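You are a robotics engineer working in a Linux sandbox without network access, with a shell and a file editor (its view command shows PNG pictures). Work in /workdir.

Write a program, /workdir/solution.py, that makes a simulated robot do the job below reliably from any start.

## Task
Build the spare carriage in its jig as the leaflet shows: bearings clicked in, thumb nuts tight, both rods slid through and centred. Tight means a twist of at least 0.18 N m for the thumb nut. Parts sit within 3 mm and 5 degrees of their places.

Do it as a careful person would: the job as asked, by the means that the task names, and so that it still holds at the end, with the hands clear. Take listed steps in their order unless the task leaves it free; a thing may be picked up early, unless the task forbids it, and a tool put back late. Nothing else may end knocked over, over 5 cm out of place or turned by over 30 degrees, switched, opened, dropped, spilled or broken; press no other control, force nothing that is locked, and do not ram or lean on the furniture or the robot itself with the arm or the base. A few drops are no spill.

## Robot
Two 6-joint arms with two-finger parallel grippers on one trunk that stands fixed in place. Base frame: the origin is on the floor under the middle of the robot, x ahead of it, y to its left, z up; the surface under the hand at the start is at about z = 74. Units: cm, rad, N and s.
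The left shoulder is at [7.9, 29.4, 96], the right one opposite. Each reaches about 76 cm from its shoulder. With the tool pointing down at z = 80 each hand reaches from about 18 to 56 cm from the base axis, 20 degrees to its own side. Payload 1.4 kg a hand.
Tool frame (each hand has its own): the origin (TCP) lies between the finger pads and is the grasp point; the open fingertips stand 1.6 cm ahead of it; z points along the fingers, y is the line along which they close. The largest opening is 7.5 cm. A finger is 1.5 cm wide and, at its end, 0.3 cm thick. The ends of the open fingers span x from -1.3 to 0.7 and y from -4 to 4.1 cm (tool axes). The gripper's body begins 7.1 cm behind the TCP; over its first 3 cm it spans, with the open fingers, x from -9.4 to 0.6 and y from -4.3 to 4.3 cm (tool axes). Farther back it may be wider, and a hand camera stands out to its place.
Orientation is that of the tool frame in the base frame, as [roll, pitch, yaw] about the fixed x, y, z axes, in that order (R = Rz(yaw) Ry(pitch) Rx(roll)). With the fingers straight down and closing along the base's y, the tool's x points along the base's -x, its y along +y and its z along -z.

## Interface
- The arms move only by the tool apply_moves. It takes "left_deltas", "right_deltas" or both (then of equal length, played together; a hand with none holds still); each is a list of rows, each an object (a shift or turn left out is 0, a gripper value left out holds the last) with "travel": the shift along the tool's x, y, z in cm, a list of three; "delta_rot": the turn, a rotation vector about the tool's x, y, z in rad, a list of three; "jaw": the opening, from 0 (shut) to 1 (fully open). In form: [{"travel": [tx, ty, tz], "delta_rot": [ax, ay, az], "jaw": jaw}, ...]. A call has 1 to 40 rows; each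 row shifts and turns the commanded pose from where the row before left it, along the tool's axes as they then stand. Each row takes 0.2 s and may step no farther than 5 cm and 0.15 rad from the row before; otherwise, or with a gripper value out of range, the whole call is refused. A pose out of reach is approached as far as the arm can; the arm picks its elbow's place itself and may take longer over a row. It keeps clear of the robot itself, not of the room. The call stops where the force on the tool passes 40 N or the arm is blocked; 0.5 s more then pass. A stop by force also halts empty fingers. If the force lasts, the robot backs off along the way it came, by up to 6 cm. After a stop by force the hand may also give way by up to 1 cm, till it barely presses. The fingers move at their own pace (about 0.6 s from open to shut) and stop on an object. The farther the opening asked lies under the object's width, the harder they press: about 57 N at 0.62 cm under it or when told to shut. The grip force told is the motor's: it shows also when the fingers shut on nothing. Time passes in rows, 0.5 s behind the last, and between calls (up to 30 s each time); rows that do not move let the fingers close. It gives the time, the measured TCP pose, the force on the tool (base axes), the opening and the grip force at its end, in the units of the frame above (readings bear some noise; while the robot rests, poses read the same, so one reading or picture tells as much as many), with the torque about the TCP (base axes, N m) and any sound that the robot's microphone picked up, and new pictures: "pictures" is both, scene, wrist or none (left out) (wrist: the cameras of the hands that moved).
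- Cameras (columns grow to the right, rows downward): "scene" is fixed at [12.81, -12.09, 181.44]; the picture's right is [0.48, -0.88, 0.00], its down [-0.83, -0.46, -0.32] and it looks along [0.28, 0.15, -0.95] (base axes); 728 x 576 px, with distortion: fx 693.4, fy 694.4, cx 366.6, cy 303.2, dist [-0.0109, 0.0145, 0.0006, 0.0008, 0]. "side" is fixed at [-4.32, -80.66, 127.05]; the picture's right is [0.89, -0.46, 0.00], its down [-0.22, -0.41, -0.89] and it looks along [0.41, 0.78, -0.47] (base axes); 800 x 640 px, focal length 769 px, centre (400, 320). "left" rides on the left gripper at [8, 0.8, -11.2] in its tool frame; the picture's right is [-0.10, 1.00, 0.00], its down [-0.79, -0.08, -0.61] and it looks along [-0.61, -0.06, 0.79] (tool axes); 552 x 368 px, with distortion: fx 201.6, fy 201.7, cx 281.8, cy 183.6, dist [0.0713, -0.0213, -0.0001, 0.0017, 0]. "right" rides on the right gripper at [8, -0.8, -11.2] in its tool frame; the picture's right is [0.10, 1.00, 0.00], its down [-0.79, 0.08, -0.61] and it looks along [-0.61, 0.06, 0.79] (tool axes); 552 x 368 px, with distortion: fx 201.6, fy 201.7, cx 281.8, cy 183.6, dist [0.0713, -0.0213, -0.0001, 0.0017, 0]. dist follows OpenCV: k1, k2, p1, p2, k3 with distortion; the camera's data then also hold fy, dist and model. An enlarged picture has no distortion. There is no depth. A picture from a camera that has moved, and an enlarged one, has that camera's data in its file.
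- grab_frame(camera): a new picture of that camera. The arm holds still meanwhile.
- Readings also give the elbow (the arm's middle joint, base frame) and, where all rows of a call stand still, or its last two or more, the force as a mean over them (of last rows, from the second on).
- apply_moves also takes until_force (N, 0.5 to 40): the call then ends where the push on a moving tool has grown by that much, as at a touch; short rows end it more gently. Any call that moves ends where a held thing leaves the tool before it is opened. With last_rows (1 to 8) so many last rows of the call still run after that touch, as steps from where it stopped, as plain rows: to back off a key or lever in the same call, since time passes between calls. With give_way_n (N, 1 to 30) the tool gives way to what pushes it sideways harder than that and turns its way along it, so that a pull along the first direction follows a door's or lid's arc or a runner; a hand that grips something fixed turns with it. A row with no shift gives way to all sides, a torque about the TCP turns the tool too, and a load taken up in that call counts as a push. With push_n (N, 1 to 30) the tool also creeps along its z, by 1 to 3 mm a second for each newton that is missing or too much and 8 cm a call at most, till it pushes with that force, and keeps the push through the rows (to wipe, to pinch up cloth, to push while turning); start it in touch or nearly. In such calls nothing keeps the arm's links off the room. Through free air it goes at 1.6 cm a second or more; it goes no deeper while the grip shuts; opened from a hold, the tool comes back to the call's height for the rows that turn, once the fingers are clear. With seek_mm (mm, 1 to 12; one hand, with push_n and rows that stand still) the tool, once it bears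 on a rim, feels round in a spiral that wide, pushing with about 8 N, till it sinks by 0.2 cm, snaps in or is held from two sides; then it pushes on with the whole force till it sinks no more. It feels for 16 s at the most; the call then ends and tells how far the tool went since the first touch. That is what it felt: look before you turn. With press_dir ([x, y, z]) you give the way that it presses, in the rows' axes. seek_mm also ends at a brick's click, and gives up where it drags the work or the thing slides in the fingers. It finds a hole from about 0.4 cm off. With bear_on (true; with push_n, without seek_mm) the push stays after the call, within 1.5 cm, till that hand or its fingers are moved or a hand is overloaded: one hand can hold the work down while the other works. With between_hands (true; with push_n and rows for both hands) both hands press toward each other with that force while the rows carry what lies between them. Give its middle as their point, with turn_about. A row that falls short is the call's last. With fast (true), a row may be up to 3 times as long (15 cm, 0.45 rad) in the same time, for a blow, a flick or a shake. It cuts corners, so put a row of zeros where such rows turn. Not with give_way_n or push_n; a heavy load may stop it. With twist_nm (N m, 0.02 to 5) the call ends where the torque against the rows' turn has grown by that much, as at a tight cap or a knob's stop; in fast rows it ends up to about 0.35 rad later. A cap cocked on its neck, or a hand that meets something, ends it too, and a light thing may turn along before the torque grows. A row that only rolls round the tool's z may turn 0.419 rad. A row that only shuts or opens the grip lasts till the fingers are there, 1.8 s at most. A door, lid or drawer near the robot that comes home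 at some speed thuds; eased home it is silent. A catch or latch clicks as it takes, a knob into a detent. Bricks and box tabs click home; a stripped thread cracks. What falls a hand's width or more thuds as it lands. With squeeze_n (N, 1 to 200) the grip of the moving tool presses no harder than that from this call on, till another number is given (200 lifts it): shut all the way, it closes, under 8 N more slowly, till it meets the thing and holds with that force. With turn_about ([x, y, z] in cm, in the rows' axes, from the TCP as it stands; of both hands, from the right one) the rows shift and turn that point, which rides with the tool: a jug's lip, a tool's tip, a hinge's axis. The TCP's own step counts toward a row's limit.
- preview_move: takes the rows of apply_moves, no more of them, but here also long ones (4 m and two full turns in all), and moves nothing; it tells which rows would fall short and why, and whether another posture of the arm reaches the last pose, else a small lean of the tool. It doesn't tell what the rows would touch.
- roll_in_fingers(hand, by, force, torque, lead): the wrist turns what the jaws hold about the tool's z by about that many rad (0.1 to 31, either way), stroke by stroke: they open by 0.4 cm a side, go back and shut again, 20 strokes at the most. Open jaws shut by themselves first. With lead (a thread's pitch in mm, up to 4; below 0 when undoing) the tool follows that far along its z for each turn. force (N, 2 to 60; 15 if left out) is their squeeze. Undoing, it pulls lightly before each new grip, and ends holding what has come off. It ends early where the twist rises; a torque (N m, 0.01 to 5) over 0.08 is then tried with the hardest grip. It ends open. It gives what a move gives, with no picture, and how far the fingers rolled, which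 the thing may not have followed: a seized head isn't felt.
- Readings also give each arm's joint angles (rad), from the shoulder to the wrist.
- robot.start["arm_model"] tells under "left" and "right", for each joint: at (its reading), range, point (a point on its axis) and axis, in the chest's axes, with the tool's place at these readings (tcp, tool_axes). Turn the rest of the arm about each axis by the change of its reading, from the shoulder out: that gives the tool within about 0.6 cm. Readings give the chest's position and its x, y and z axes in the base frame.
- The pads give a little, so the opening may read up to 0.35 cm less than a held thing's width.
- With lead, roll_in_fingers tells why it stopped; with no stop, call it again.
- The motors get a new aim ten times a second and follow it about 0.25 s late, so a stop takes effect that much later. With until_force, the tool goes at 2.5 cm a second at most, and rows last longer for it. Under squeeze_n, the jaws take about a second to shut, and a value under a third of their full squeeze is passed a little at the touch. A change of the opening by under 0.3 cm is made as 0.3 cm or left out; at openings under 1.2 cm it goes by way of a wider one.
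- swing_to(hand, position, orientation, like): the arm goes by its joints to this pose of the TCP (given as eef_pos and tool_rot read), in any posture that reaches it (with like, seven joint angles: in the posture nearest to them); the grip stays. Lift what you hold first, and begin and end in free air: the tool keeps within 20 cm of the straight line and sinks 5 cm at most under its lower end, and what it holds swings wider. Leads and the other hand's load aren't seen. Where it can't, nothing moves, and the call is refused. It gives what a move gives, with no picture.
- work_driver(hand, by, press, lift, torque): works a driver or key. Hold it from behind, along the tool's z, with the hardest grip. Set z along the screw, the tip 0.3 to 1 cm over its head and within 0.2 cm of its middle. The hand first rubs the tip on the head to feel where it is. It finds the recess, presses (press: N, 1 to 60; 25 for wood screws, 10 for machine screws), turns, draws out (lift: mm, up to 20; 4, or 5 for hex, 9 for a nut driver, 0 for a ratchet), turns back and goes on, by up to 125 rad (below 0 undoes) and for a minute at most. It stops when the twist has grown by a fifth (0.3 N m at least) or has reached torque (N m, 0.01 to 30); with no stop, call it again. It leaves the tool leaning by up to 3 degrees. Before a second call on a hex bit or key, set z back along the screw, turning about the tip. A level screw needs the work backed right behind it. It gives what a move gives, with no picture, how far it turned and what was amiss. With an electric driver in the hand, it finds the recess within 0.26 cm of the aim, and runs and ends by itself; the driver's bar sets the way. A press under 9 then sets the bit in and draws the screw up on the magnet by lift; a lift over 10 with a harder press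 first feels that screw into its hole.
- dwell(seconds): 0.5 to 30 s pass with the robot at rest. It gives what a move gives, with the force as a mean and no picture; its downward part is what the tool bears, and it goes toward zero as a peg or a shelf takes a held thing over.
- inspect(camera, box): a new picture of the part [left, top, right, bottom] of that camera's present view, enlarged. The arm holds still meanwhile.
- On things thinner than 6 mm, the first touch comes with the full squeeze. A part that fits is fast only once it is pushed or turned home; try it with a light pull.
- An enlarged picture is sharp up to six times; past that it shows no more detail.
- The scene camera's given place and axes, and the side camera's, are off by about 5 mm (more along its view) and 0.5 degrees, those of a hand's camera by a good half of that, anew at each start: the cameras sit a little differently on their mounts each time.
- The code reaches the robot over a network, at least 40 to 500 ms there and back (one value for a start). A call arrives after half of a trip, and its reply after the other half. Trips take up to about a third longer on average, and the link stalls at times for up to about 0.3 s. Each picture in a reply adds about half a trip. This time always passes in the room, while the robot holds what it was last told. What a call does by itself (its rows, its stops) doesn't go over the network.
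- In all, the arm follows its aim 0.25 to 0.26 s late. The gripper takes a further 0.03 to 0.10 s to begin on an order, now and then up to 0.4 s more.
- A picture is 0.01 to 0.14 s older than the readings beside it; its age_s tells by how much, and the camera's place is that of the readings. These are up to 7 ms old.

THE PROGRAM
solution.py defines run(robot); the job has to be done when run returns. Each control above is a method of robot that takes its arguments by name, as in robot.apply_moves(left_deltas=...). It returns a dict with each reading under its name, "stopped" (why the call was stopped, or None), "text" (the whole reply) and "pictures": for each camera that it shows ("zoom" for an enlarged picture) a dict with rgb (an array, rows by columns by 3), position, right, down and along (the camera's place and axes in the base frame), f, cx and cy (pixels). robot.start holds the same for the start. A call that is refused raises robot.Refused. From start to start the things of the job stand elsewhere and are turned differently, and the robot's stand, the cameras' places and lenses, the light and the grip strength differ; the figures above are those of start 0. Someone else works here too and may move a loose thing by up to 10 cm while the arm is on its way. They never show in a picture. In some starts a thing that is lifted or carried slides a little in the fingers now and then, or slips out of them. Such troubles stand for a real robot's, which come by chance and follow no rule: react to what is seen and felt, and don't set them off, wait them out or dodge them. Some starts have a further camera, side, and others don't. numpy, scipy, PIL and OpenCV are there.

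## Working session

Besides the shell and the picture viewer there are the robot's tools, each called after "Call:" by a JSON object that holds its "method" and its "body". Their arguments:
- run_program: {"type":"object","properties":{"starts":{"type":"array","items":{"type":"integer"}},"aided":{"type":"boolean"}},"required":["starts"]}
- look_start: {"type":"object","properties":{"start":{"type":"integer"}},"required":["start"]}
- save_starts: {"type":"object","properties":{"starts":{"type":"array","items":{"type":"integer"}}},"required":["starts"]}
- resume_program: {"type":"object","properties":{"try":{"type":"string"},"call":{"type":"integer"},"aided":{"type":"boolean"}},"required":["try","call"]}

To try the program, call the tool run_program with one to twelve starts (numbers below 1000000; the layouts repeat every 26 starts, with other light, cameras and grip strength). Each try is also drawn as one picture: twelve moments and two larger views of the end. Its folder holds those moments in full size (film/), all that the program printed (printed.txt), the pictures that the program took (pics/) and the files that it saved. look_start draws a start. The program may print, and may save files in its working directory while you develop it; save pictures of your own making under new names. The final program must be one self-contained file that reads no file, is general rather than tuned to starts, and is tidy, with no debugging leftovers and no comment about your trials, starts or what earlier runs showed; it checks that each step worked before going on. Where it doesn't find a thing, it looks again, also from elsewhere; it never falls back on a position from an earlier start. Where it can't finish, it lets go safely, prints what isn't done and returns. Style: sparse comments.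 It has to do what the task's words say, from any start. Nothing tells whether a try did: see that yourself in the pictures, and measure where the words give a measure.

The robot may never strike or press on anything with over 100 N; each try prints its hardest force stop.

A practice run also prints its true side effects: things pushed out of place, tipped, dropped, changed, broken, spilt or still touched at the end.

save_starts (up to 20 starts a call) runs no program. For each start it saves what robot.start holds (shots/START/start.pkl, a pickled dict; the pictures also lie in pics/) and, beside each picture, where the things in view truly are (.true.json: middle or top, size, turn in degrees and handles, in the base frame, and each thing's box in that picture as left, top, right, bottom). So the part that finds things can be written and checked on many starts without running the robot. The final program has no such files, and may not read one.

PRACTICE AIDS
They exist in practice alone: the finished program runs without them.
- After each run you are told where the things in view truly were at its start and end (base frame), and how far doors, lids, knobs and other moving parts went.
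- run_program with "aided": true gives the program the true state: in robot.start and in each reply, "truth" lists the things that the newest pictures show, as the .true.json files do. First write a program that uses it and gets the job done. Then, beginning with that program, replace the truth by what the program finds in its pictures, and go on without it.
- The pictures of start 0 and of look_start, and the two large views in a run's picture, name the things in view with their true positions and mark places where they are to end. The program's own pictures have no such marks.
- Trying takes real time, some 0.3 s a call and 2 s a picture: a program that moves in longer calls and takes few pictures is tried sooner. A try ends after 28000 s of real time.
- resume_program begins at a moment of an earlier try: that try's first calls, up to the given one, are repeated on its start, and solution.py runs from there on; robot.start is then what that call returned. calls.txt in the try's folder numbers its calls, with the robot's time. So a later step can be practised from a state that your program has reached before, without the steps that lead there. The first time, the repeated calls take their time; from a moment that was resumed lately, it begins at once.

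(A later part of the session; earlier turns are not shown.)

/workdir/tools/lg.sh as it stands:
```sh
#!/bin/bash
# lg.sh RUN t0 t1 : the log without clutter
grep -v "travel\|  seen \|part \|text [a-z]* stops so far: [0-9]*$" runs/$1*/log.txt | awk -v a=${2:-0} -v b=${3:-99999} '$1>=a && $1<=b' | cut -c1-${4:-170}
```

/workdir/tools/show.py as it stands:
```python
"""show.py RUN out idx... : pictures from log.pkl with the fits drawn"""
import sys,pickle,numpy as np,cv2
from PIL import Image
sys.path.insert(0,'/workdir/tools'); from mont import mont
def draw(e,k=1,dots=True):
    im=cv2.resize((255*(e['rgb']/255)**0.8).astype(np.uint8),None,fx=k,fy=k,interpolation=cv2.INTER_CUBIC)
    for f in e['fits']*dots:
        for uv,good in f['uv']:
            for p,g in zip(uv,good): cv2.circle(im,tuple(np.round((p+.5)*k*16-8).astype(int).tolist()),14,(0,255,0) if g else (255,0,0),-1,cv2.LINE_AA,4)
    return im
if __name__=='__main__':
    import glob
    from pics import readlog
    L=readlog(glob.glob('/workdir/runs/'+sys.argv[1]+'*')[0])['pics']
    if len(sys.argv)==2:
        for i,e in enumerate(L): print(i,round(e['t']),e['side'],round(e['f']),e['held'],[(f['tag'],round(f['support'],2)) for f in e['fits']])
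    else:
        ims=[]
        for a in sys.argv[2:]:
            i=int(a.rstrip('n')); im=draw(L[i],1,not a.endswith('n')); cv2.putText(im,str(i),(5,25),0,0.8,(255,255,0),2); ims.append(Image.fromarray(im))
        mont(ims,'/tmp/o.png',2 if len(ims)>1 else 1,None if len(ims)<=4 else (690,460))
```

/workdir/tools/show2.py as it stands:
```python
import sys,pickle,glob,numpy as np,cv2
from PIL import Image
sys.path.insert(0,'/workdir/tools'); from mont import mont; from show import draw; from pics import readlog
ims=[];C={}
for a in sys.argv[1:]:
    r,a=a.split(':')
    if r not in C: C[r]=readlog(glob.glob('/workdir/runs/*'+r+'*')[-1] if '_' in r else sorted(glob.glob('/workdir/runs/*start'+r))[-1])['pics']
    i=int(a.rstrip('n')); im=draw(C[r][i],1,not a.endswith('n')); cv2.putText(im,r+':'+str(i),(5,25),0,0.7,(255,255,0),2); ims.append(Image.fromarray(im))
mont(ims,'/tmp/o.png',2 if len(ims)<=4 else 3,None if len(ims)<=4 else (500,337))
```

```bash
cd /workdir; ./tools/lg.sh 030_start9379 0 560 200 | head -120; python3 tools/show.py 030_start9379 | head -80
```

```text
    10 c9 jig 0.84 431
    14 c11 sight right doubt 0.38 sup 0.86 702 [ 0.22  0.23  0.19 -0.45 -0.19 -0.03]
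    17 c13 sight right doubt 0.13 sup 0.96 1055 [ 0.06 -0.09 -0.2   0.33 -0.12 -0.  ]
    21 c15 sight right doubt 0.17 sup 0.94 912 [-0.    0.17 -0.03  0.09 -0.31 -0.  ]
    25 c17 sight right doubt 0.16 sup 0.89 958 [ 0.08  0.15 -0.12  0.11 -0.34 -0.11]
    28 c19 sight right doubt 0.07 sup 0.92 720 [-0.04 -0.08 -0.    0.08  0.03 -0.13]
    48 c32 sight left doubt 2.85 sup 0.93 832 [-1.54 -0.09  0.68  0.98  0.78 -0.96]
    51 c34 sight left doubt 0.16 sup 0.93 1050 [-0.1  -0.01 -0.04 -0.16 -0.15 -0.23]
    56 c36 sight left doubt 0.19 sup 0.92 924 [-0.15 -0.02  0.04  0.09  0.11 -0.07]
    59 c38 sight left doubt 0.18 sup 0.85 927 [-0.03  0.12 -0.04  0.03  0.28 -0.19]
    63 c40 sight left doubt 0.12 sup 0.97 701 [ 0.14 -0.28  0.12  0.15  0.07  0.43]
    73 c49 fixtures [('jig', 0.0, array([48.41,  6.53])), ('parts board', 0.84, array([49.75, 31.75])), ('cover rest', 0.88, array([29.75, 24.  ])), ('rod rest', 0.81, array([ 38.75, -11.75])), ('leaf
    73 c49 CHECKPOINT bearing call 49
    89 c51 refit parts board [0.73 0.72 0.72 0.72 0.72 0.72] 228 own 0.72 227 [ 0.25  0.12 -0.18  0.22  0.11 -2.6 ]
    89 c51 plan bearing [33.57  7.66 74.75] [-0.87  0.49  0.  ] left margin 1.00 merit 2.43 z [-0.13 -0.23 -0.97] y [ 0.87 -0.49  0.  ]
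    98 c53 plan bearing [33.49  7.09 74.75] [-0.85  0.53 -0.  ] left margin 1.00 merit 2.39 z [-0.14 -0.22 -0.97] y [ 0.85 -0.53  0.  ]
   102 c56 measure bearing 0.68 212 [ 0.03  0.2  -0.08] [-0.83  0.55  0.03]
   105 c58 at grip [-0.04  0.03 -0.02]
   107 c59 shut 2.37 of 2.40
   108 c61 held bearing 0.52 159 20 [ 0.04 -0.   -0.09  0.78  1.5   0.36] w 2.37
   108 c61 CHECKPOINT held call 61
   118 c63 sight left doubt 0.14 sup 0.94 640 [ 0.11 -0.04 -0.03  0.11 -0.07  0.04]
   118 c64 held bearing 0.76 146 1 [-0.02  0.01 -0.07 -0.98  2.73 -1.45] w 2.37
   120 c66 held bearing 0.88 130 6 [-0.14 -0.04  0.05 -0.66 -4.75  0.67] w 2.37
   120 c67 register [0.81] 823 [-0.01 -0.05 -0.07  0.1  -0.17  0.02]
   120 c67 line up [-0.34  0.02 -1.78]
   127 c73 on clip [-0.02  0.02 -0.14]
   131 c75 CHECKPOINT let go call 75
   131 c76 seen at bearing [0.77 0.7 ] 110 [-0.05  0.02  0.1   0.23 -0.26  1.21]
   131 c76 click left 25.00 53.94
   133 c78 sight left doubt 0.07 sup 0.91 666 [ 0.02 -0.04 -0.11  0.03  0.16  0.08]
   140 c83 press 6  [-0.09  0.01 -0.08] [0.1, -1.1, 10.5] [-0.    0.06  0.03  0.02 -0.    0.  ]
   141 c84 press 14  [-0.02 -0.03  0.12] [-2.5, -0.5, 16.9] [-0.01  0.1   0.06  0.03 -0.01  0.  ]
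   142 c85 press 16  [-0.01 -0.03  0.18] [-2.3, 0.2, 19.7] [-0.01  0.12  0.06  0.03 -0.01  0.  ]
   144 c86    text left heard: snap
   144 c86 press 18 snap [-0.01 -0.03  0.23] [-2.6, -0.4, 21.7] [-0.01  0.13  0.07  0.04 -0.01  0.  ]
   147 c88 CHECKPOINT bearing call 88
   147 c88 plan bearing [33.43  1.63 74.75] [0.98 0.22 0.  ] left margin 1.00 merit 2.36 z [ 0.06 -0.25 -0.97] y [0.98 0.22 0.  ]
   155 c91 plan bearing [33.54  1.09 74.75] [ 0.98  0.2  -0.  ] left margin 1.00 merit 2.35 z [ 0.05 -0.25 -0.97] y [0.98 0.2  0.  ]
   159 c94 measure bearing 0.85 193 [-0.04  0.07  0.11] [0.98 0.22 0.  ]
   163 c97 at grip [-0.05  0.04 -0.09]
   164 c98 shut 2.33 of 2.40
   166 c100 held bearing 0.80 164 1 [ 0.04  0.02 -0.09  0.54  4.18  0.91] w 2.33
   166 c100 CHECKPOINT held call 100
   172 c102 sight left doubt 0.09 sup 0.92 587 [-0.02  0.09 -0.05  0.29 -0.04 -0.08]
   172 c103 held bearing 0.80 166 1 [ 0.06 -0.01 -0.06 -0.47  4.51 -0.43] w 2.33
   174 c105 held bearing 0.88 182 1 [-0.06 -0.    0.09  0.48  8.23  0.46] w 2.33
   174 c106 register [0.75] 857 [ 0.04  0.01 -0.02 -0.24 -0.46  0.08]
   174 c106 line up [-0.15  0.07 -1.71]
   184 c114 on clip [-0.04 -0.01  0.04]
   186 c116 CHECKPOINT let go call 116
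   186 c117 seen at bearing [0.71 0.74] 132 [ 0.12 -0.02 -0.06  1.02 -0.08  1.6 ]
   186 c117 click left 30.00 57.05
   190 c120 sight left doubt 0.06 sup 0.89 562 [-0.06  0.09 -0.17 -0.04 -0.21 -0.27]
   195 c124 press 6  [ 0.04 -0.03  0.05] [-2.4, 0.7, 9.3] [-0.    0.06  0.03  0.04 -0.01  0.  ]
   197 c125 press 14  [ 0.12 -0.06  0.28] [-2.2, -1.6, 17.7] [-0.01  0.11  0.06  0.06 -0.02  0.  ]
   198 c126 press 16  [ 0.18 -0.05  0.35] [-2.4, -0.5, 19.2] [-0.01  0.13  0.07  0.07 -0.02  0.  ]
   200 c127    text left heard: snap
   200 c127 press 18 snap [ 0.2  -0.06  0.44] [-5.1, 0.1, 21.3] [-0.02  0.14  0.07  0.07 -0.03  0.  ]
   202 c129 CHECKPOINT bearing call 129
   206 c131 refit parts board [0.74 0.74 0.73 0.74 0.74 0.74] 239 own 0.74 236 [-0.03  0.05 -0.04  0.19  0.1   0.05]
   206 c131 plan bearing [57.78 50.76 74.75] [-0.15  0.99  0.  ] left margin 1.00 merit 2.83 z [ 0.49  0.08 -0.87] y [-0.15  0.99  0.  ]
   210 c133 plan bearing [57.54 50.68 74.75] [-0.16  0.99  0.  ] left margin 1.00 merit 2.83 z [ 0.49  0.08 -0.87] y [-0.16  0.99  0.  ]
   214 c136 measure bearing 0.69 213 [ 0.03 -0.05 -0.17] [-0.13  0.99  0.01]
   221 c142 at grip [-0.16 -0.07  0.01]
   222 c143 shut 2.37 of 2.40
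   224 c145 held bearing 0.89 160 1 [-0.02  0.02 -0.21 -0.1  14.31 -0.42] w 2.37
   224 c145 CHECKPOINT held call 145
   231 c148 sight left doubt 0.07 sup 0.92 739 [-0.07 -0.04  0.01  0.08 -0.45  0.03]
   231 c149 held bearing 0.77 151 1 [ 0.02  0.01 -0.04 -0.03 -1.01 -0.76] w 2.37
   233 c151 held bearing 0.80 149 1 [-0.03  0.01  0.05 -1.14 -4.23  0.17] w 2.37
   233 c152 register [0.89] 798 [ 0.09  0.   -0.11  0.06 -0.27  0.01]
   233 c152 line up [-0.09  0.02 -1.76]
   241 c158 on clip [ 0.09 -0.04 -0.2 ]
   244 c160 CHECKPOINT let go call 160
   244 c161 seen at bearing [0.86 0.47] 131 [-0.17  0.08  0.2   0.1  -2.36 -1.08]
   244 c161 click left 5.00 46.92
   246 c163 sight left doubt 0.05 sup 0.90 751 [-0.04  0.02  0.02 -0.02 -0.23 -0.03]
   252 c167 press 6  [ 0.02 -0.01  0.01] [3.2, -1.1, 10.2] [ 0.01  0.06  0.04 -0.   -0.    0.  ]
   254 c168 press 14  [0.13 0.01 0.12] [1.8, 0.2, 17.9] [0.01 0.1  0.06 0.   0.   0.01]
   255 c169 press 16  [0.18 0.03 0.2 ] [0.9, 1.2, 19.5] [0.01 0.11 0.07 0.   0.   0.  ]
   256 c170    text left heard: snap
   256 c170 press 18 snap [ 0.27 -0.01  0.27] [2.5, 1.9, 22.2] [0.01 0.12 0.07 0.   0.   0.01]
   259 c172 CHECKPOINT bearing call 172
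   264 c175 refit parts board [0.72 0.72 0.72 0.73 0.73 0.74] 235 own 0.72 234 [ 0.01 -0.01 -0.05  0.19  0.1  -0.05]
   359 c227 refit cover [0.74 0.75 0.75 0.75 0.73 0.74] 287 own 0.91 235 [ 0.07 -0.08 -0.14 -0.06 -0.11 -1.2 ]
   359 c228 measure bearing 0.15 116 [-0.15  0.75  1.22] [ 0.99  0.14 -0.01]
   359 c229 refit cover [0.85] 184 own 0.94 161 [-0.02 -0.03 -0.13 -0.   -0.18  0.  ]
   451 c281 refit cover [0.72 0.72 0.72 0.72 0.72 0.72] 307 own 0.86 251 [-0.    0.04 -0.13 -0.07 -0.11  0.01]
   451 c282 measure bearing 0.11 110 [-0.24  0.72  1.34] [0.99 0.15 0.  ]
   451 c283 refit cover [0.85] 191 own 0.95 166 [-0.01 -0.02 -0.13  0.03 -0.23  0.01]
   546 c335 refit parts board [0.72 0.72 0.73 0.71 0.72 0.73] 232 own 0.72 231 [ 0.01 -0.03 -0.04  0.14  0.11 -0.09]
   548 c337 refit parts board [0.74 0.74 0.73 0.72 0.74 0.74] 236 own 0.74 234 [ 0.   -0.02 -0.03  0.22  0.12  0.02]
   551 c339 refit parts board [0.73 0.72 0.73 0.73 0.73 0.72] 234 own 0.72 235 [-0.01  0.01 -0.02  0.21  0.09 -0.02]
   551 c339 STUCK no bearing could be found
   560 c343 CHECKPOINT idler call 343
   560 c343 plan idler [37.18 19.81 74.7 ] [0. 0. 1.] left margin 1.00 merit 2.77 z [ 0.  0. -1.] y [0.34 0.94 0.  ]
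0 0 right 460 None []
1 0 left 464 None []
2 10 right 358 None [('jig', 0.84)]
3 14 right 474 None [('sight', 0.86)]
4 17 right 460 None [('sight', 0.96)]
5 21 right 408 None [('sight', 0.94)]
6 25 right 425 None [('sight', 0.89)]
7 28 right 706 None [('sight', 0.92)]
8 32 right 420 None []
9 32 right 425 None []
10 36 right 420 None []
11 36 right 425 None []
12 39 right 420 None []
13 39 right 425 None []
14 48 left 501 None [('sight', 0.93)]
15 51 left 463 None [('sight', 0.93)]
16 56 left 408 None [('sight', 0.92)]
17 59 left 422 None [('sight', 0.85)]
18 63 left 671 None [('sight', 0.97)]
19 66 left 420 None []
20 66 left 425 None []
21 70 left 420 None []
22 70 left 425 None []
23 73 left 420 None []
24 73 left 425 None []
25 89 left 759 None [('refit', 0.73), ('seen', 0.84)]
26 98 left 648 None [('seen', 0.74)]
27 102 left 1213 None [('measure', 0.68)]
28 108 left 1214 bearing [('held', 0.52)]
29 118 left 294 bearing [('sight', 0.94)]
30 118 left 1214 bearing [('held', 0.76)]
31 120 left 1213 bearing [('held', 0.88), ('reg', 0.81)]
32 120 left 385 bearing [('reg', 0.81)]
33 131 left 1214 None [('seated', 0.77)]
34 133 left 282 None [('sight', 0.91)]
35 155 left 640 None [('seen', 0.96)]
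36 159 left 1213 None [('measure', 0.85)]
37 166 left 1214 bearing [('held', 0.8)]
38 172 left 266 bearing [('sight', 0.92)]
39 172 left 1214 bearing [('held', 0.8)]
40 174 left 1202 bearing [('held', 0.88), ('reg', 0.75)]
41 174 left 347 bearing [('reg', 0.75)]
42 186 left 1215 None [('seated', 0.71)]
43 190 left 257 None [('sight', 0.89)]
44 206 left 749 None [('refit', 0.74), ('seen', 0.84)]
45 210 left 624 None [('seen', 0.85), ('seen', 0.83)]
46 214 left 1214 None [('measure', 0.69)]
47 224 left 1214 bearing [('held', 0.89)]
48 231 left 398 bearing [('sight', 0.92)]
49 231 left 1214 bearing [('held', 0.77)]
50 233 left 1214 bearing [('held', 0.8), ('reg', 0.89)]
51 233 left 538 bearing [('reg', 0.89)]
52 244 left 1214 None [('seated', 0.86)]
53 246 left 398 None [('sight', 0.9)]
54 264 left 764 None [('refit', 0.74), ('seen', 0.81)]
55 269 left 420 None []
56 269 left 425 None []
57 273 left 420 None []
58 273 left 425 None []
59 276 left 420 None []
60 276 left 425 None []
61 284 right 420 None []
62 284 right 425 None []
63 288 right 420 None []
64 288 right 425 None []
65 291 right 420 None []
66 291 right 425 None []
67 305 left 420 None []
68 305 left 425 None []
69 309 left 420 None []
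70 309 left 425 None []
71 313 left 420 None []
72 313 left 425 None []
73 317 left 420 None []
74 317 left 425 None []
75 325 right 420 None []
76 325 right 425 None []
77 329 right 420 None []
78 329 right 425 None []
79 333 right 420 None []
```

```bash
cd /workdir; awk '$1>=60 && $1<=560' runs/030_start9379*/log.txt | grep "part \|  seen \|fixtures" | cut -c1-220 | head -90; python3 tools/show2.py 9379:19n 9379:20n 9379:54 9379:21n
```

```text
    73 c49 fixtures [('jig', 0.0, array([48.41,  6.53])), ('parts board', 0.84, array([49.75, 31.75])), ('cover rest', 0.88, array([29.75, 24.  ])), ('rod rest', 0.81, array([ 38.75, -11.75])), ('leaflet', 0.91, array([6
    73 c49 part nut [51.96 18.44 75.09] [-0.31  0.2   0.93] 1.88
    73 c49 part idler [36.88 20.13 74.7 ] [-0. -0.  1.] 1.94
    73 c49 part idler [69.2  31.32 74.7 ] [-0.  0.  1.] 1.98
    73 c49 part bearing [33.43  1.63 74.75] [0.98 0.22 0.  ] 1.87
    73 c49 part idler [54.92 45.57 74.7 ] [-0. -0.  1.] 2.04
    73 c49 part bearing [33.57  7.66 74.75] [-0.87  0.49  0.  ] 1.79
    73 c49 part spacer [37.31 28.49 75.07] [-0.04  0.11  0.99] 1.81
    73 c49 part spacer [43.42 32.87 75.8 ] [0. 0. 1.] 1.85
    73 c49 part nut [37.65 42.71 74.8 ] [ 0.01 -0.12  0.99] 1.73
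    73 c49 part bearing [57.78 50.76 74.75] [-0.15  0.99  0.  ] 1.80
    73 c49 part idler [26.75 39.32 74.7 ] [ 0. -0.  1.] 1.92
    73 c49 part bearing [57.29 28.6  74.84] [-0.9   0.43 -0.08] 1.48
    89 c51   seen bearing [57.41 28.3  74.75] [-0.9   0.43 -0.  ] [  0.76   0.84 106.     1.57]
    98 c53   seen bearing [33.49  7.09 74.75] [-0.85  0.53 -0.  ] [  0.75   0.74 155.     1.59]
   155 c91   seen bearing [33.54  1.09 74.75] [ 0.98  0.2  -0.  ] [  0.79   0.96 156.     1.85]
   206 c131   seen bearing [57.6  28.28 74.84] [-0.9   0.42 -0.07] [  0.78   0.84 107.     1.59]
   210 c133   seen idler [54.66 46.31 74.7 ] [0. 0. 1.] [  0.98   0.85 159.     1.93]
   210 c133   seen bearing [57.54 50.68 74.75] [-0.16  0.99  0.  ] [  0.71   0.83 151.     1.64]
   264 c175   seen bearing [57.59 28.27 74.75] [-0.9   0.43 -0.  ] [  0.77   0.81 106.     1.55]
   291 c195 part idler [69.2  31.31 74.7 ] [-0. -0.  1.] 2.11
   291 c195 part idler [36.63 20.49 74.7 ] [-0. -0.  1.] 2.06
   291 c195 part spacer [43.49 33.06 75.8 ] [ 0. -0.  1.] 2.06
   291 c195 part nut [37.64 43.1  75.09] [-0.28 -0.25  0.93] 1.98
   291 c195 part idler [55.07 45.82 74.7 ] [ 0. -0.  1.] 2.13
   291 c195 part nut [51.98 18.41 75.06] [-0.27  0.22  0.94] 1.83
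   291 c195 part spacer [37.35 28.64 75.07] [-0.03  0.1   0.99] 1.87
   291 c195 part idler [26.82 38.95 74.7 ] [-0.  0.  1.] 2.03
   291 c195 part bearing [57.3  28.57 75.55] [-0.9   0.43  0.  ] 1.54
   337 c223 part nut [37.86 43.13 74.95] [-0.25  0.02  0.97] 2.13
   337 c223 part idler [26.97 39.48 74.7 ] [ 0. -0.  1.] 2.10
   337 c223 part idler [37.22 19.79 74.7 ] [-0. -0.  1.] 2.16
   337 c223 part idler [68.95 31.49 74.7 ] [-0. -0.  1.] 2.14
   337 c223 part idler [54.68 46.49 74.7 ] [-0.  0.  1.] 2.11
   337 c223 part spacer [43.49 33.06 75.8 ] [ 0. -0.  1.] 2.06
   337 c223 part spacer [37.03 29.5  75.  ] [-0.  0.  1.] 1.90
   337 c223 part nut [51.98 18.41 75.06] [-0.27  0.22  0.94] 1.83
   337 c223 part bearing [57.52 28.34 74.75] [-0.9   0.43 -0.  ] 1.76
   337 c223 part bearing [31.52 18.02 74.75] [ 0.99  0.15 -0.  ] 1.48
   359 c227   seen idler [37.4 19.6 74.7] [ 0. -0.  1.] [  0.94   0.81 134.     1.85]
   359 c229   seen idler [37.3 19.6 74.7] [0. 0. 1.] [  0.91   0.98 101.     1.99]
   359 c229   seen spacer [37.34 28.62 75.  ] [ 0. -0.  1.] [ 0.78  0.88 89.    1.81]
   385 c249 part idler [69.11 31.31 74.7 ] [ 0. -0.  1.] 2.11
   385 c249 part idler [36.74 20.26 74.7 ] [0. 0. 1.] 2.04
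   385 c249 part nut [51.95 18.42 75.1 ] [-0.32  0.22  0.92] 1.96
   385 c249 part spacer [43.46 33.02 75.8 ] [ 0. -0.  1.] 2.05
   385 c249 part idler [55.04 45.79 74.7 ] [-0. -0.  1.] 2.16
   385 c249 part nut [37.59 42.81 74.78] [-0.01 -0.11  0.99] 1.87
   385 c249 part spacer [37.36 28.76 75.  ] [ 0. -0.  1.] 1.82
   385 c249 part idler [26.89 38.96 74.7 ] [-0. -0.  1.] 2.05
   385 c249 part bearing [57.29 28.58 74.85] [-0.9   0.43 -0.09] 1.57
   431 c277 part nut [37.81 43.16 74.93] [-0.23  0.04  0.97] 2.13
   431 c277 part idler [27.01 39.51 74.7 ] [-0. -0.  1.] 2.10
   431 c277 part idler [68.93 31.55 74.7 ] [-0.  0.  1.] 2.13
   431 c277 part idler [37.2  19.84 74.7 ] [-0. -0.  1.] 2.13
   431 c277 part idler [54.64 46.53 74.7 ] [-0.  0.  1.] 2.09
   431 c277 part nut [51.95 18.42 75.1 ] [-0.32  0.22  0.92] 1.96
   431 c277 part spacer [43.46 33.02 75.8 ] [ 0. -0.  1.] 2.05
   431 c277 part spacer [37.06 28.97 75.  ] [-0.  0.  1.] 1.96
   431 c277 part bearing [57.6  28.31 74.75] [-0.9   0.44  0.  ] 1.76
   431 c277 part bearing [31.5  18.09 74.83] [ 0.98  0.2  -0.07] 1.44
   451 c281   seen idler [37.37 19.61 74.7 ] [-0.  0.  1.] [  0.94   0.83 139.     1.86]
   451 c283   seen idler [37.3  19.62 74.7 ] [ 0. -0.  1.] [ 0.9   0.98 97.    1.98]
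   451 c283   seen spacer [37.32 28.63 75.  ] [-0. -0.  1.] [ 0.78  0.9  89.    1.81]
   451 c283   seen spacer [43.39 32.91 75.8 ] [0. 0. 1.] [ 0.52  0.89 44.    1.36]
   478 c303 part idler [69.19 31.34 74.7 ] [-0.  0.  1.] 2.12
   478 c303 part idler [36.68 20.41 74.7 ] [ 0. -0.  1.] 2.07
   478 c303 part spacer [43.51 33.01 75.8 ] [ 0. -0.  1.] 2.05
   478 c303 part nut [37.73 42.98 75.44] [-0.89 -0.34  0.31] 1.88
   478 c303 part idler [55.11 45.79 74.7 ] [-0. -0.  1.] 2.09
   478 c303 part spacer [37.36 28.59 75.07] [-0.02  0.1   0.99] 1.89
   478 c303 part idler [26.8  39.36 74.7 ] [-0.  0.  1.] 1.98
   478 c303 part bearing [57.24 28.61 75.55] [-0.91  0.42 -0.  ] 1.59
   478 c303 part nut [52.26 18.49 75.3 ] [-1.    0.03 -0.  ] 1.56
   478 c303 part bearing [31.   18.08 74.84] [ 0.97  0.22 -0.08] 1.16
   524 c331 part nut [37.83 43.22 74.92] [-0.19 -0.12  0.98] 2.14
   524 c331 part idler [27.   39.49 74.7 ] [ 0. -0.  1.] 2.10
   524 c331 part idler [68.96 31.5  74.7 ] [-0.  0.  1.] 2.13
   524 c331 part idler [37.18 19.81 74.7 ] [0. 0. 1.] 2.14
   524 c331 part idler [54.67 46.5  74.7 ] [ 0. -0.  1.] 2.07
   524 c331 part spacer [43.51 33.01 75.8 ] [ 0. -0.  1.] 2.05
   524 c331 part spacer [37.03 29.53 75.  ] [-0. -0.  1.] 1.88
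   524 c331 part nut [52.04 18.04 74.65] [-0. -0.  1.] 1.93
   524 c331 part bearing [57.6  28.31 74.75] [-0.9   0.44  0.  ] 1.76
   524 c331 part bearing [31.48 18.05 74.86] [0.99 0.07 0.09] 1.25
   546 c335   seen bearing [57.55 28.24 74.75] [-0.9   0.43  0.  ] [  0.78   0.84 109.     1.59]
   548 c337   seen bearing [57.56 28.23 74.75] [-0.9   0.43 -0.  ] [  0.78   0.83 106.     1.58]
   551 c339   seen bearing [57.61 28.23 74.75] [-0.9   0.43 -0.  ] [  0.79   0.81 109.     1.57]
```

View /tmp/o.png

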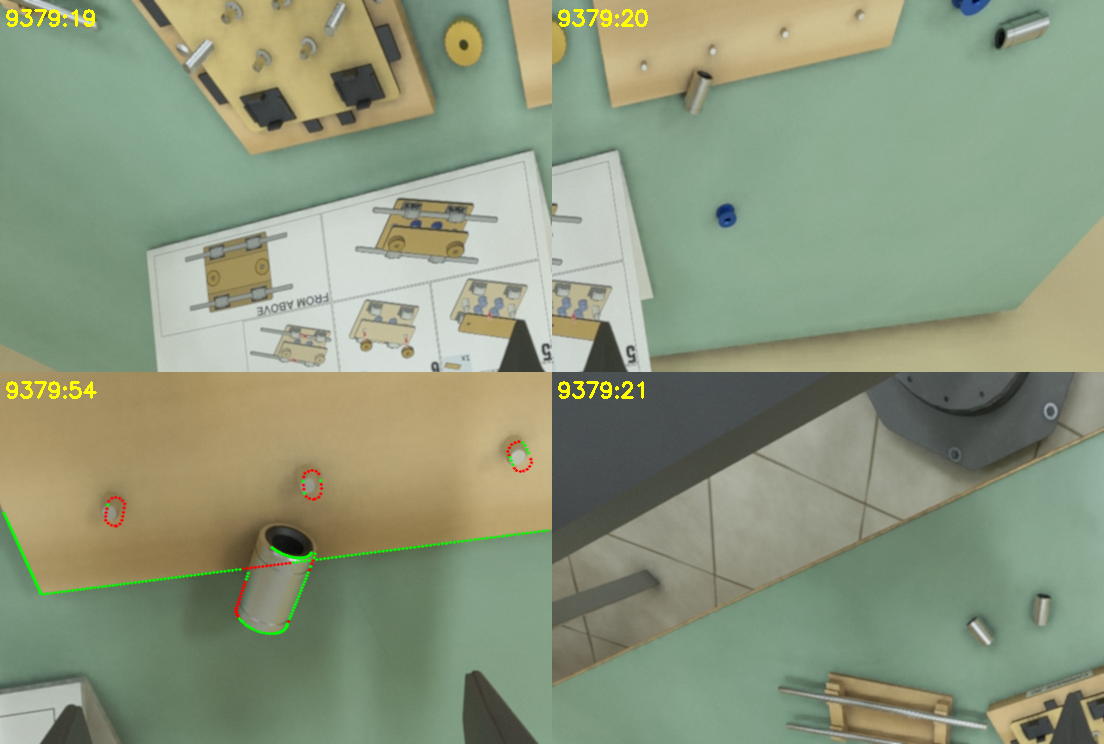

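```bash
cd /workdir; cat src/e_find.py
```

```text
# ---------------------------------------------------------------- finding things

CELL = 0.25
AREA = (14, -66, 96, 62)


def grid(z, cell=CELL, area=AREA):
    x, y = np.meshgrid(np.arange(area[0], area[2], cell), np.arange(area[1], area[3], cell), indexing="ij")
    return np.stack([x, y, np.full_like(x, z)], -1)


def look_up(pic, image, points):
    """The image's values at these points, and which of them the picture shows."""
    uv = pic.project(points)
    seen = pic.inside(uv, 1) & (pic.pose.inv()(points)[..., 2] > 3)
    return sample(image, uv), seen & (sample(shade(pic, [pic.hand], 0.3), uv) < 0.5)


def scene(pic, things):
    return [(t.kind.solids, pic.pose.inv() @ t.pose) for t in things]


def shade(pic, bodies, margin=0.0):
    """The part of the picture that these solids (with poses in the camera's axes) cover."""
    mask = np.zeros((pic.h, pic.w), np.uint8)
    for solids, pose in bodies:
        for s in solids:
            local = pose(s.corners)
            if local[:, 2].max() > 2:
                hull = cv2.convexHull(np.round(pic.pixel(local)).astype(np.int32))
                cv2.fillConvexPoly(mask, hull, 1)
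                width = round(2 * margin * pic.f / max(local[:, 2].mean(), 6))
                if width > 1:
                    cv2.polylines(mask, [hull], True, 1, width)
    return mask.astype(np.float32)


def chroma(rgb):
    light = np.log(rgb + 8)
    return np.stack([light[..., 0] - light[..., 1], light[..., 2] - light[..., 1]], -1)


def table_tint(pic, guess=None):
    """The table's hue in this picture; with no guess, it is sought from the greenest pixels."""
    hues = chroma(pic.smooth(0.8)[::4, ::4]).reshape(-1, 2)
    if guess is None:
        guess = np.median(hues[np.argsort(hues @ (1, 0.5))[:len(hues) // 10]], 0)
    for reach in (0.16, 0.08):
        near = np.linalg.norm(hues - guess, axis=1) < reach
        if near.mean() > 0.15:
            guess = np.median(hues[near], 0)
    return guess


def off_table(pic):
    """Each pixel's hue, as a difference from the table's."""
    return chroma(pic.smooth(max(0.8, pic.f / 700))) - table_tint(pic, pic.tint).astype(np.float32)


def glare(pic):
    """Wood or gold so bright that the picture's red is at its limit."""
    rgb = pic.smooth(0.8)
    return ramp(rgb[..., 0], 232, 246) * ramp(rgb[..., 2], 215, 195)


def colours(pic):
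    """How far each pixel looks like the green table, like wood or gold, and like paper."""
    red, blue = np.moveaxis(off_table(pic), -1, 0)
    green = ramp(np.hypot(red, 0.7 * blue), 0.16, 0.09)
    warm = ramp(red, 0.18, 0.28) * ramp(blue - red, -0.2, -0.35)
    paper = ramp(red, 0.07, 0.13) * ramp(blue - red, -0.3, -0.2) * ramp(pic.smooth(0.8)[..., 1], 80, 120)
    bright = glare(pic)
    return np.stack([green * (1 - bright), np.maximum(warm, bright), paper * (1 - bright)], -1).astype(np.float32)


def mosaic(pics, z):
    """The colours on one level as seen from above, each place from its best view."""
    points, total, weights = grid(z), 0.0, 1e-30
    for pic in pics:
        view, seen = look_up(pic, colours(pic), points)
        ray = points - pic.pose.p
        weight = seen * (pic.f * np.abs(ray[..., 2]) / np.linalg.norm(ray, axis=-1) ** 3) ** 6
        total, weights = total + view * weight[..., None], weights + weight
    return (total / weights[..., None]).astype(np.float32), points


def within(x, y, hx, hy):
    return (np.abs(x) < hx) & (np.abs(y) < hy)


def match(contrast, points, inside, around, yaws, size):
    """Where and how turned a shape stands out best from its surroundings."""
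    u, v = np.meshgrid(*[np.arange(-size, size + 0.01, CELL)] * 2, indexing="ij")
    found = []
    for yaw in yaws:
        x, y = (u * math.cos(a) + v * math.sin(a) for a in (yaw, yaw + math.pi / 2))
        a, b = inside(x, y), around(x, y) & ~inside(x, y)
        score = cv2.filter2D(contrast, -1, (a / a.sum() - b / b.sum()).astype(np.float32), borderType=cv2.BORDER_CONSTANT)
        i = np.unravel_index(score.argmax(), score.shape)
        found.append((score[i] / 2, Pose(rot(yaw * UP), points[i])))
    return max(found, key=lambda f: f[0])


def covered(points, things, margin):
    """Which points lie over or under these things."""
    mask = np.zeros(points.shape[:-1], bool)
    for thing in things:
        local, corners = thing.pose.inv()(points), thing.kind.points
        mask |= np.all(np.abs(local - (corners.max(0) + corners.min(0)) / 2)[..., :2] < np.ptp(corners, axis=0)[:2] / 2 + margin, -1)
    return mask


def find_slab(pics, z, hx, hy, taken):
    """Searches for a wooden or golden oblong away from the things already found."""
    view, points = mosaic(pics, z)
    contrast = np.where(covered(points, taken, 0.3), -0.3, view[..., 1] - view[..., 0]).astype(np.float32)
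    return match(contrast, points, lambda x, y: within(x, y, hx, hy), lambda x, y: within(x, y, hx + 1.5, hy + 1.5),
                 np.arange(-90, 90, 3) * RAD, math.ceil(math.hypot(hx, hy)) + 2)


def find_rod(pics, table, taken):
    """Searches for a long thin stripe on the table."""
    view, points = mosaic(pics, TABLE + 0.4)
    thin = cv2.morphologyEx(1 - view[..., 0], cv2.MORPH_TOPHAT, cv2.getStructuringElement(cv2.MORPH_ELLIPSE, (9, 9)))
    thin[covered(points, taken, 0.3) | (inset(table, points) < 0.5)] = 0
    merit, pose = match(2 * thin, points, lambda x, y: within(x, y, 0.4, 10), lambda x, y: within(x, y, 1.4, 11),
                        np.arange(-90, 90, 1.5) * RAD, 12)
    return merit, pose @ Pose(ALONG)


def find_leaflet(pics):
    view, points = mosaic(pics, TABLE)
    return match(view[..., 2] - view[..., 0], points, lambda x, y: within(x - 0.6, y, 0.6, 21),
                 lambda x, y: within(x + 0.4, y, 1.6, 23), np.arange(-45, 45, 1.5) * RAD, 24)


def find_table(pics):
    """The outline of the table's top, as far as it was seen."""
    view, points = mosaic(pics, TABLE)
    green = cv2.morphologyEx((view[..., 0] > 0.5).astype(np.uint8), cv2.MORPH_OPEN, np.ones((5, 5)))
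    labels, n = ndimage.label(green)
    large = np.flatnonzero(np.bincount(labels.ravel(), minlength=n + 1)[1:] > 1500) + 1
    hull = cv2.convexHull(points[np.isin(labels, large)][:, :2].astype(np.float32))
    return prism(cv2.approxPolyDP(hull, 0.4, True)[:, 0], TABLE - 1, TABLE, ANY)


def inset(table, points):
    """How far these points lie inside the table's outline."""
    return np.min(table.offsets[:-2] - points @ table.normals[:-2].T, -1)


def find_jig(pic):
    """Searches a picture for four dark clips on a yellow plate; gives the best fit."""
    cell = 0.4
    points = grid(DECK + 0.3, cell)
    light = pic.smooth(0.8)[..., 1]
    warm, seen = look_up(pic, colours(pic)[..., 1] * ramp(light / np.median(light), 0.45, 0.7), points)
    u, v = np.meshgrid(*[np.arange(-24, 25) * cell] * 2, indexing="ij")
    found = []
    for yaw in np.arange(-90, 90, 10) * RAD:
        for scale in (0.88, 1.0, 1.13):
            x, y = (np.abs(u * math.cos(a) + v * math.sin(a)) / scale for a in (yaw, yaw + math.pi / 2))
            clips = within(x - 4.2, y - 3.6, 1.0, 1.4)
            plate = within(x, y, 7, 7.5) & ~within(x - 4.2, y - 3.6, 1.5, 2.0)
            score = cv2.filter2D(warm * seen, -1, (plate / plate.sum() - clips / clips.sum()).astype(np.float32))
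            i = np.unravel_index(score.argmax(), score.shape)
            found.append((score[i], yaw, scale, vec(*points[i][:2], DECK)))
    fits = []
    for _, yaw, scale, place in sorted(found, key=lambda f: -f[0])[:6]:
        pose = pic.pose.inv() @ Pose(rot(yaw * UP), place)
        pose = slide(pic, JIG, Pose(pose.R, pose.p / scale), [pic.hand], 12, turns=np.arange(-2, 3) * 0.04)
        fits.append(Fit([pic], JIG, pose, stiffness(3, 0.08), [pic.hand], reaches=(10, 7, 4, 2.5)))
    return max(fits, key=lambda fit: fit.support * min(fit.count, 150))


def rod_end(pics, pose, others, end, span):
    """How far along the axis one end of a rod is seen from where it should be, and how clearly."""
    shifts, steps = np.arange(-span, span + 0.01, 0.04), vec(-1, 0, 1)
    score = -6 * np.abs(shifts) / span
    for pic in pics:
        def strength(outline, points):
            uv = pic.pixel(pose(points))
            return (ramp(outline.response(uv, steps, 1.0).max(1), 3, 14) - 0.4) * pic.inside(uv, 3)

        sides = Outline(pic, [cylinder(0.4, end * (10 - span), end * (10 + span), STEEL, n=16)], pose, others)
        sides.keep(np.abs(end * sides.points[:, 2] - 10) < span - 0.01)
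        if len(sides.points):
            score += (end * (sides.points[:, 2] - shifts[:, None]) < 10) @ strength(sides, sides.points)
        rim = Outline(pic, ROD.solids, pose, others, 2.0, margin=-100)
        rim.keep(end * rim.points[:, 2] > 9.85)
        if len(rim.points):
            score += [np.sum(strength(rim, rim.points + s * UP) - strength(rim, rim.points * (0.4, 0.4, 1) + s * UP))
                      for s in shifts]
    shift = shifts[score.argmax()]
    return shift, score.max() - score[np.abs(shifts - shift) > 0.35].max()


def rod_tip(pic, pose):
    """The shift across the view that takes a held rod's far end to where it is seen, or None."""
    eye, tip, axis = pose.inv().p, pose(9.9 * UP), pose.R[:, 2]
    facing = math.atan2(eye[1], eye[0]) + np.linspace(-1.35, 1.35, 19)
    rim = pose(np.c_[0.4 * np.cos(facing), 0.4 * np.sin(facing), np.full(19, 9.9)])
    shifts, way = np.arange(-1.1, 0.9, 0.02), unit(axis - unit(tip) * (unit(tip) @ axis))
    uv = pic.pixel(rim[:, None] + shifts[:, None] * way)
    side = pic.f / tip[2] * 0.04 * unit(np.diff(pic.pixel(rim[[0, -1]]), axis=0)[0])
    clear = np.all([np.isinf(cast(pic, [pic.hand], (uv + d).reshape(-1, 2))[0]) for d in (side, -side)], 0).reshape(19, -1)
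    clear, colours = clear[:, 4:] & clear[:, :-4], sample(pic.smooth(1.0), uv)
    change = np.minimum(np.linalg.norm(colours[:, 4:] - colours[:, :-4], axis=2), 80)
    strength = np.sum(change * clear, 0) / np.maximum(clear.sum(0), 1)
    peaks = np.flatnonzero((strength == ndimage.maximum_filter1d(strength, 9)) & (strength > max(15, 0.4 * strength.max())))
    note('  tip', [(round(shifts[2 + i], 2), int(strength[i]), int(clear[:, i].sum())) for i in peaks[:3]])  #DBG
    if len(peaks) and strength[peaks[0]] > 40 and clear[:, peaks[0]].sum() > 1:
        return shifts[2 + peaks[0]] * way
    return None


def nut_bore(pic, pose):
    """How clearly a nut's bore, in a plain face, is seen where this pose puts it: from 0 to 1."""
    facing, light = -unit(pose.p) @ pose.R[:, 2], np.log(pic.smooth(0.8) + 8)
    bore, around = (sample(light, pic.pixel(pose(ring(r, top if facing > 0 else -bottom, 24))))
                    for r, top, bottom in ((0.18, 0.65, 0.58), (0.53, 0.65, 0.65)))
    face = np.median(around, 0)
    contrast = np.percentile(np.linalg.norm(bore - face, axis=1), 40)
    return contrast / (contrast + np.percentile(np.linalg.norm(around - face, axis=1), 85) + 0.1) if abs(facing) > 0.25 else 0.6


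def attitudes(kind):
    """The directions in which a loose part's axis may point."""
    rings = [(0, 1), (28, 6), (58, 10)] + ([(90, 12), (180, 1)] if kind is NUT else [(90, 24)])
    return [math.cos(tilt * RAD) * UP + math.sin(tilt * RAD) * level(2 * math.pi * k / n)
            for tilt, n in rings for k in range(n // 2 if n == 24 else n)]


def floor_at(things, point, margin=0.0):
    """The height of what a part at this place rests on."""
    tops = [TABLE]
    for t in things:
        if t.kind in (BOARD, HOLDER, CARRIAGE, COVER, COVER_REST, ROD_REST):
            slab, local = t.kind.solids[0].corners, t.pose.inv()(point)
            top = t.pose.p[2] + slab[:, 2].max()
            if within(local[0], local[1], *slab[:, :2].max(0) + margin) and (t.kind is not COVER or point[2] > top - 1):
                tops.append(top + 0.3 * (t.kind is CARRIAGE and within(abs(local[0]) - 4.2, abs(local[1]) - 3.6, 0.9, 1.3)))
    return max(tops)


class PartFinder:
    """Finds small parts in one picture by their hue, and fits their outlines."""

    def __init__(self, pic, things, table, doubt=0.5):
        self.pic, self.things, self.table = pic, things, table
        seen = lambda kinds: scene(pic, [t for t in things if t.kind in kinds])
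        self.hue = off_table(pic)
        wood = shade(pic, seen([BOARD, HOLDER, COVER, COVER_REST, ROD_REST]), doubt) > 0
        warm = wood & (colours(pic)[..., 1] > 0.8)
        tint = np.median(self.hue[warm], 0) if warm.sum() > 400 else vec(0.34, -0.23)
        distance = np.linalg.norm(self.hue, axis=2)
        distance[wood] = np.minimum(distance, np.linalg.norm(self.hue - tint, axis=2) - 0.04)[wood]
        distance[wood & (glare(pic) > 0.5) & (self.hue[..., 1] > tint[1] - 0.15)] = 0
        mounted = scene(pic, [t for t in things if t.mounted])
        dark = [([s for s in solids if s.material[-1] != WOOD and s.material[-1] != GOLD], pose)
                for solids, pose in seen([CARRIAGE, HOLDER, ROD, LEAFLET])]
        self.hidden = np.maximum(shade(pic, dark + mounted, doubt), shade(pic, [pic.hand], 0.25))
        light = pic.smooth(0.8)[..., 1]
        black = ramp(light / np.median(light), 0.33, 0.22)
        self.odd = (np.maximum(ramp(distance, 0.06, 0.15), black) * (1 - self.hidden)).astype(np.float32)
        self.others = [pic.hand] + seen([BOARD, HOLDER, COVER])

    def shows(self, point):
        uv = self.pic.project(footprint(point, 1.0, 0.5))
        return self.pic.inside(uv).all() and sample(self.hidden, uv).mean() < 0.15

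    def seeds(self):
        points = grid(TABLE + 1)
        odd, seen = look_up(self.pic, self.odd, points)
        odd = cv2.GaussianBlur(odd * seen * (inset(self.table, points) > -0.5), (0, 0), 0.45 / CELL)
        peaks = (odd > 0.3) & (odd == cv2.dilate(odd, np.ones((9, 9))))
        found = []
        for point in points[peaks][np.argsort(-odd[peaks])]:
            if inset(self.table, point) > 0.3 and all(norm(point - p) > 1.3 for p in found):
                found.append(point)
        return found

    def kinds(self, uv, scale):
        """The kinds of part that have the hue seen here."""
        around = uv + 0.5 * scale * np.stack(np.meshgrid(*[np.linspace(-1, 1, 7)] * 2), -1)
        odd = sample(self.odd, around) > 0.5
        if odd.sum() < 6:
            return []
        red, blue = np.median(sample(self.hue, around)[odd], 0)
        if blue - red > 0.45:
            return [IDLER]
        return [NUT] if blue < -0.15 else [NUT, BEARING, SPACER]

    def outlines(self, kind, uv, scale):
        """Poses at which this kind's silhouette covers the odd pixels, the best first."""
        pic, k, m = self.pic, scale / 12, 48
        around = uv + k * np.stack(np.meshgrid(*[np.arange(-m, m + 1)] * 2), -1)
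        known = (1 - sample(self.hidden, around)) * pic.inside(around)
        odd = (sample(self.odd, around) * known + 0.3 * (1 - known)).astype(np.float32)
        floor, found = floor_at(self.things, pic.on_level(uv, TABLE + 1.3)), []
        for axis in attitudes(kind):
            z = floor + kind.extent(axis)
            pose, mask = Pose(about(axis), pic.on_level(uv, z)), np.zeros((69, 69), np.uint8)
            for s in kind.solids:
                px = (pic.project(pose(s.corners)) - uv) / k + 34
                cv2.fillConvexPoly(mask, cv2.convexHull(np.round(px * 8).astype(np.int32)), 1, shift=3)
            rim = cv2.dilate(mask, np.ones((9, 9))) - mask
            score = cv2.matchTemplate(odd, (mask / mask.sum() - rim / rim.sum()).astype(np.float32), cv2.TM_CCORR)
            v, u = np.unravel_index(score.argmax(), score.shape)
            usual = abs(axis[2]) < 0.1 if kind is BEARING else axis[2] > 0.99
            found.append((score[v, u] + 0.04 * usual, Pose(pose.R, pic.on_level(uv + k * vec(u - 14, v - 14), z))))
        return sorted(found, key=lambda f: -f[0])

    def face(self, kind, pose):
        """Brightness round the bore at the end that faces the camera, against the surroundings."""
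        pic, light = self.pic, self.pic.smooth(0.8)[..., 1]
        facing = -unit(pose.p) @ pose.R[:, 2]
        uv = pic.pixel(pose(ring(0.8 if kind is NUT else 0.5, math.copysign(kind.half, facing), 16)))
        uv = uv[pic.inside(uv) & (sample(self.hidden, uv) < 0.5)]
        near = (shade(pic, [(kind.solids, pose)], 1.5) > 0) & (self.odd < 0.2) & (self.hidden < 0.5)
        if abs(facing) < 0.3 or len(uv) < 6 or not near.any():
            return None
        return np.median(sample(light, uv)) / np.percentile((np.where(self.hue[..., 0] > 0.2, 0.85, 1) * light)[near], 70)

    def shine(self, kind, pose):
        """How streaky the part's side is, from 0 (matt) to 1 (polished)."""
        side = np.vstack([ring(kind.radius, z * kind.half, 48) for z in (-0.5, 0, 0.5)])
        front = (side * (1, 1, 0)) @ pose.R.T @ -unit(pose.p) > 0.45 * kind.radius
        light = np.log(sample(self.pic.smooth(0.8), self.pic.pixel(pose(side)))[:, 1] + 8)
        streaks = np.abs(light - np.roll(light, 2))[front & np.roll(front, 2)]
        return ramp(streaks.mean(), 0.07, 0.14) if len(streaks) > 8 else 0.5

    def likeness(self, kind, pose, grey):
        """A bearing shines and has dark ends, a spacer is matt and bright, and a nut is grey only where it glares."""
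        upward = abs((self.pic.pose.R @ pose.R)[2, 2])
        usual = 0.1 * (upward < 0.25 if kind is BEARING else upward > 0.95)
        if kind is NUT and self.pic.f / pose.p[2] > 25:
            usual += 0.6 * (nut_bore(self.pic, pose) - 0.8)
        if not grey:
            return usual
        if kind is BEARING:
            usual -= 0.18 * (1 - self.shine(kind, pose))
        elif kind is SPACER:
            usual -= 0.35 * self.shine(kind, pose) + 0.12 * (upward < 0.95)
        face = self.face(kind, pose)
        if face is None:
            return usual + {BEARING: 0.0, SPACER: -0.15, NUT: -0.6}[kind]
        bounds = {BEARING: (1.0, 0.65), SPACER: (0.5 + 0.1 * upward, 0.75 + 0.15 * upward), NUT: (1.0, 1.25)}[kind]
        return usual + 0.6 * ramp(face, *bounds) - 0.55

    def part_at(self, point):
        pic, uv = self.pic, self.pic.project(point)
        scale, found = pic.f / pic.pose.inv()(point)[2], []
        kinds = self.kinds(uv, scale)
        for kind in kinds:
            for rank, (score, pose) in enumerate(self.outlines(kind, uv, scale)):
                if score > 0.4 and (rank < 2 or kinds == [NUT] and scale > 25 and all(t.merit < 2 for t in found)):
                    firm = stiffness(vec(0.5, 0.5, 0.3), 0.15, pic.pose.R.T)
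                    fit = Fit([pic], kind.solids, pic.pose.inv() @ pose, firm, self.others, spacing=max(1.5, scale / 12),
                              reaches=(max(3, 0.3 * scale), max(2.5, 0.12 * scale), 2.5))
                    merit = score + fit.support * min(1, fit.count / 40) + self.likeness(kind, fit.pose, len(kinds) > 1)
                    known = any(t.kind is kind and not t.mounted and norm(t.pose.p - pose.p) < 1.5 for t in self.things)
                    found.append(Thing(kind, pic.pose @ fit.pose, merit + 0.12 * known))
                    found[-1].info = (score, fit.support, fit.count, merit); found[-1].fit = fit  #DBG
        return max(found, key=lambda t: t.merit, default=None)

    def parts(self):
        found = [self.part_at(seed) for seed in self.seeds()]
        return distinct([t for t in found if t and t.merit > 1.15])


def distinct(things, apart=1.4):
    """The best of those that stand at one place."""
    kept = []
    for thing in sorted(things, key=lambda t: -t.merit):
        if all(norm((thing.pose.p - t.pose.p)[:2]) > apart for t in kept):
            kept.append(thing)
    return kept
```

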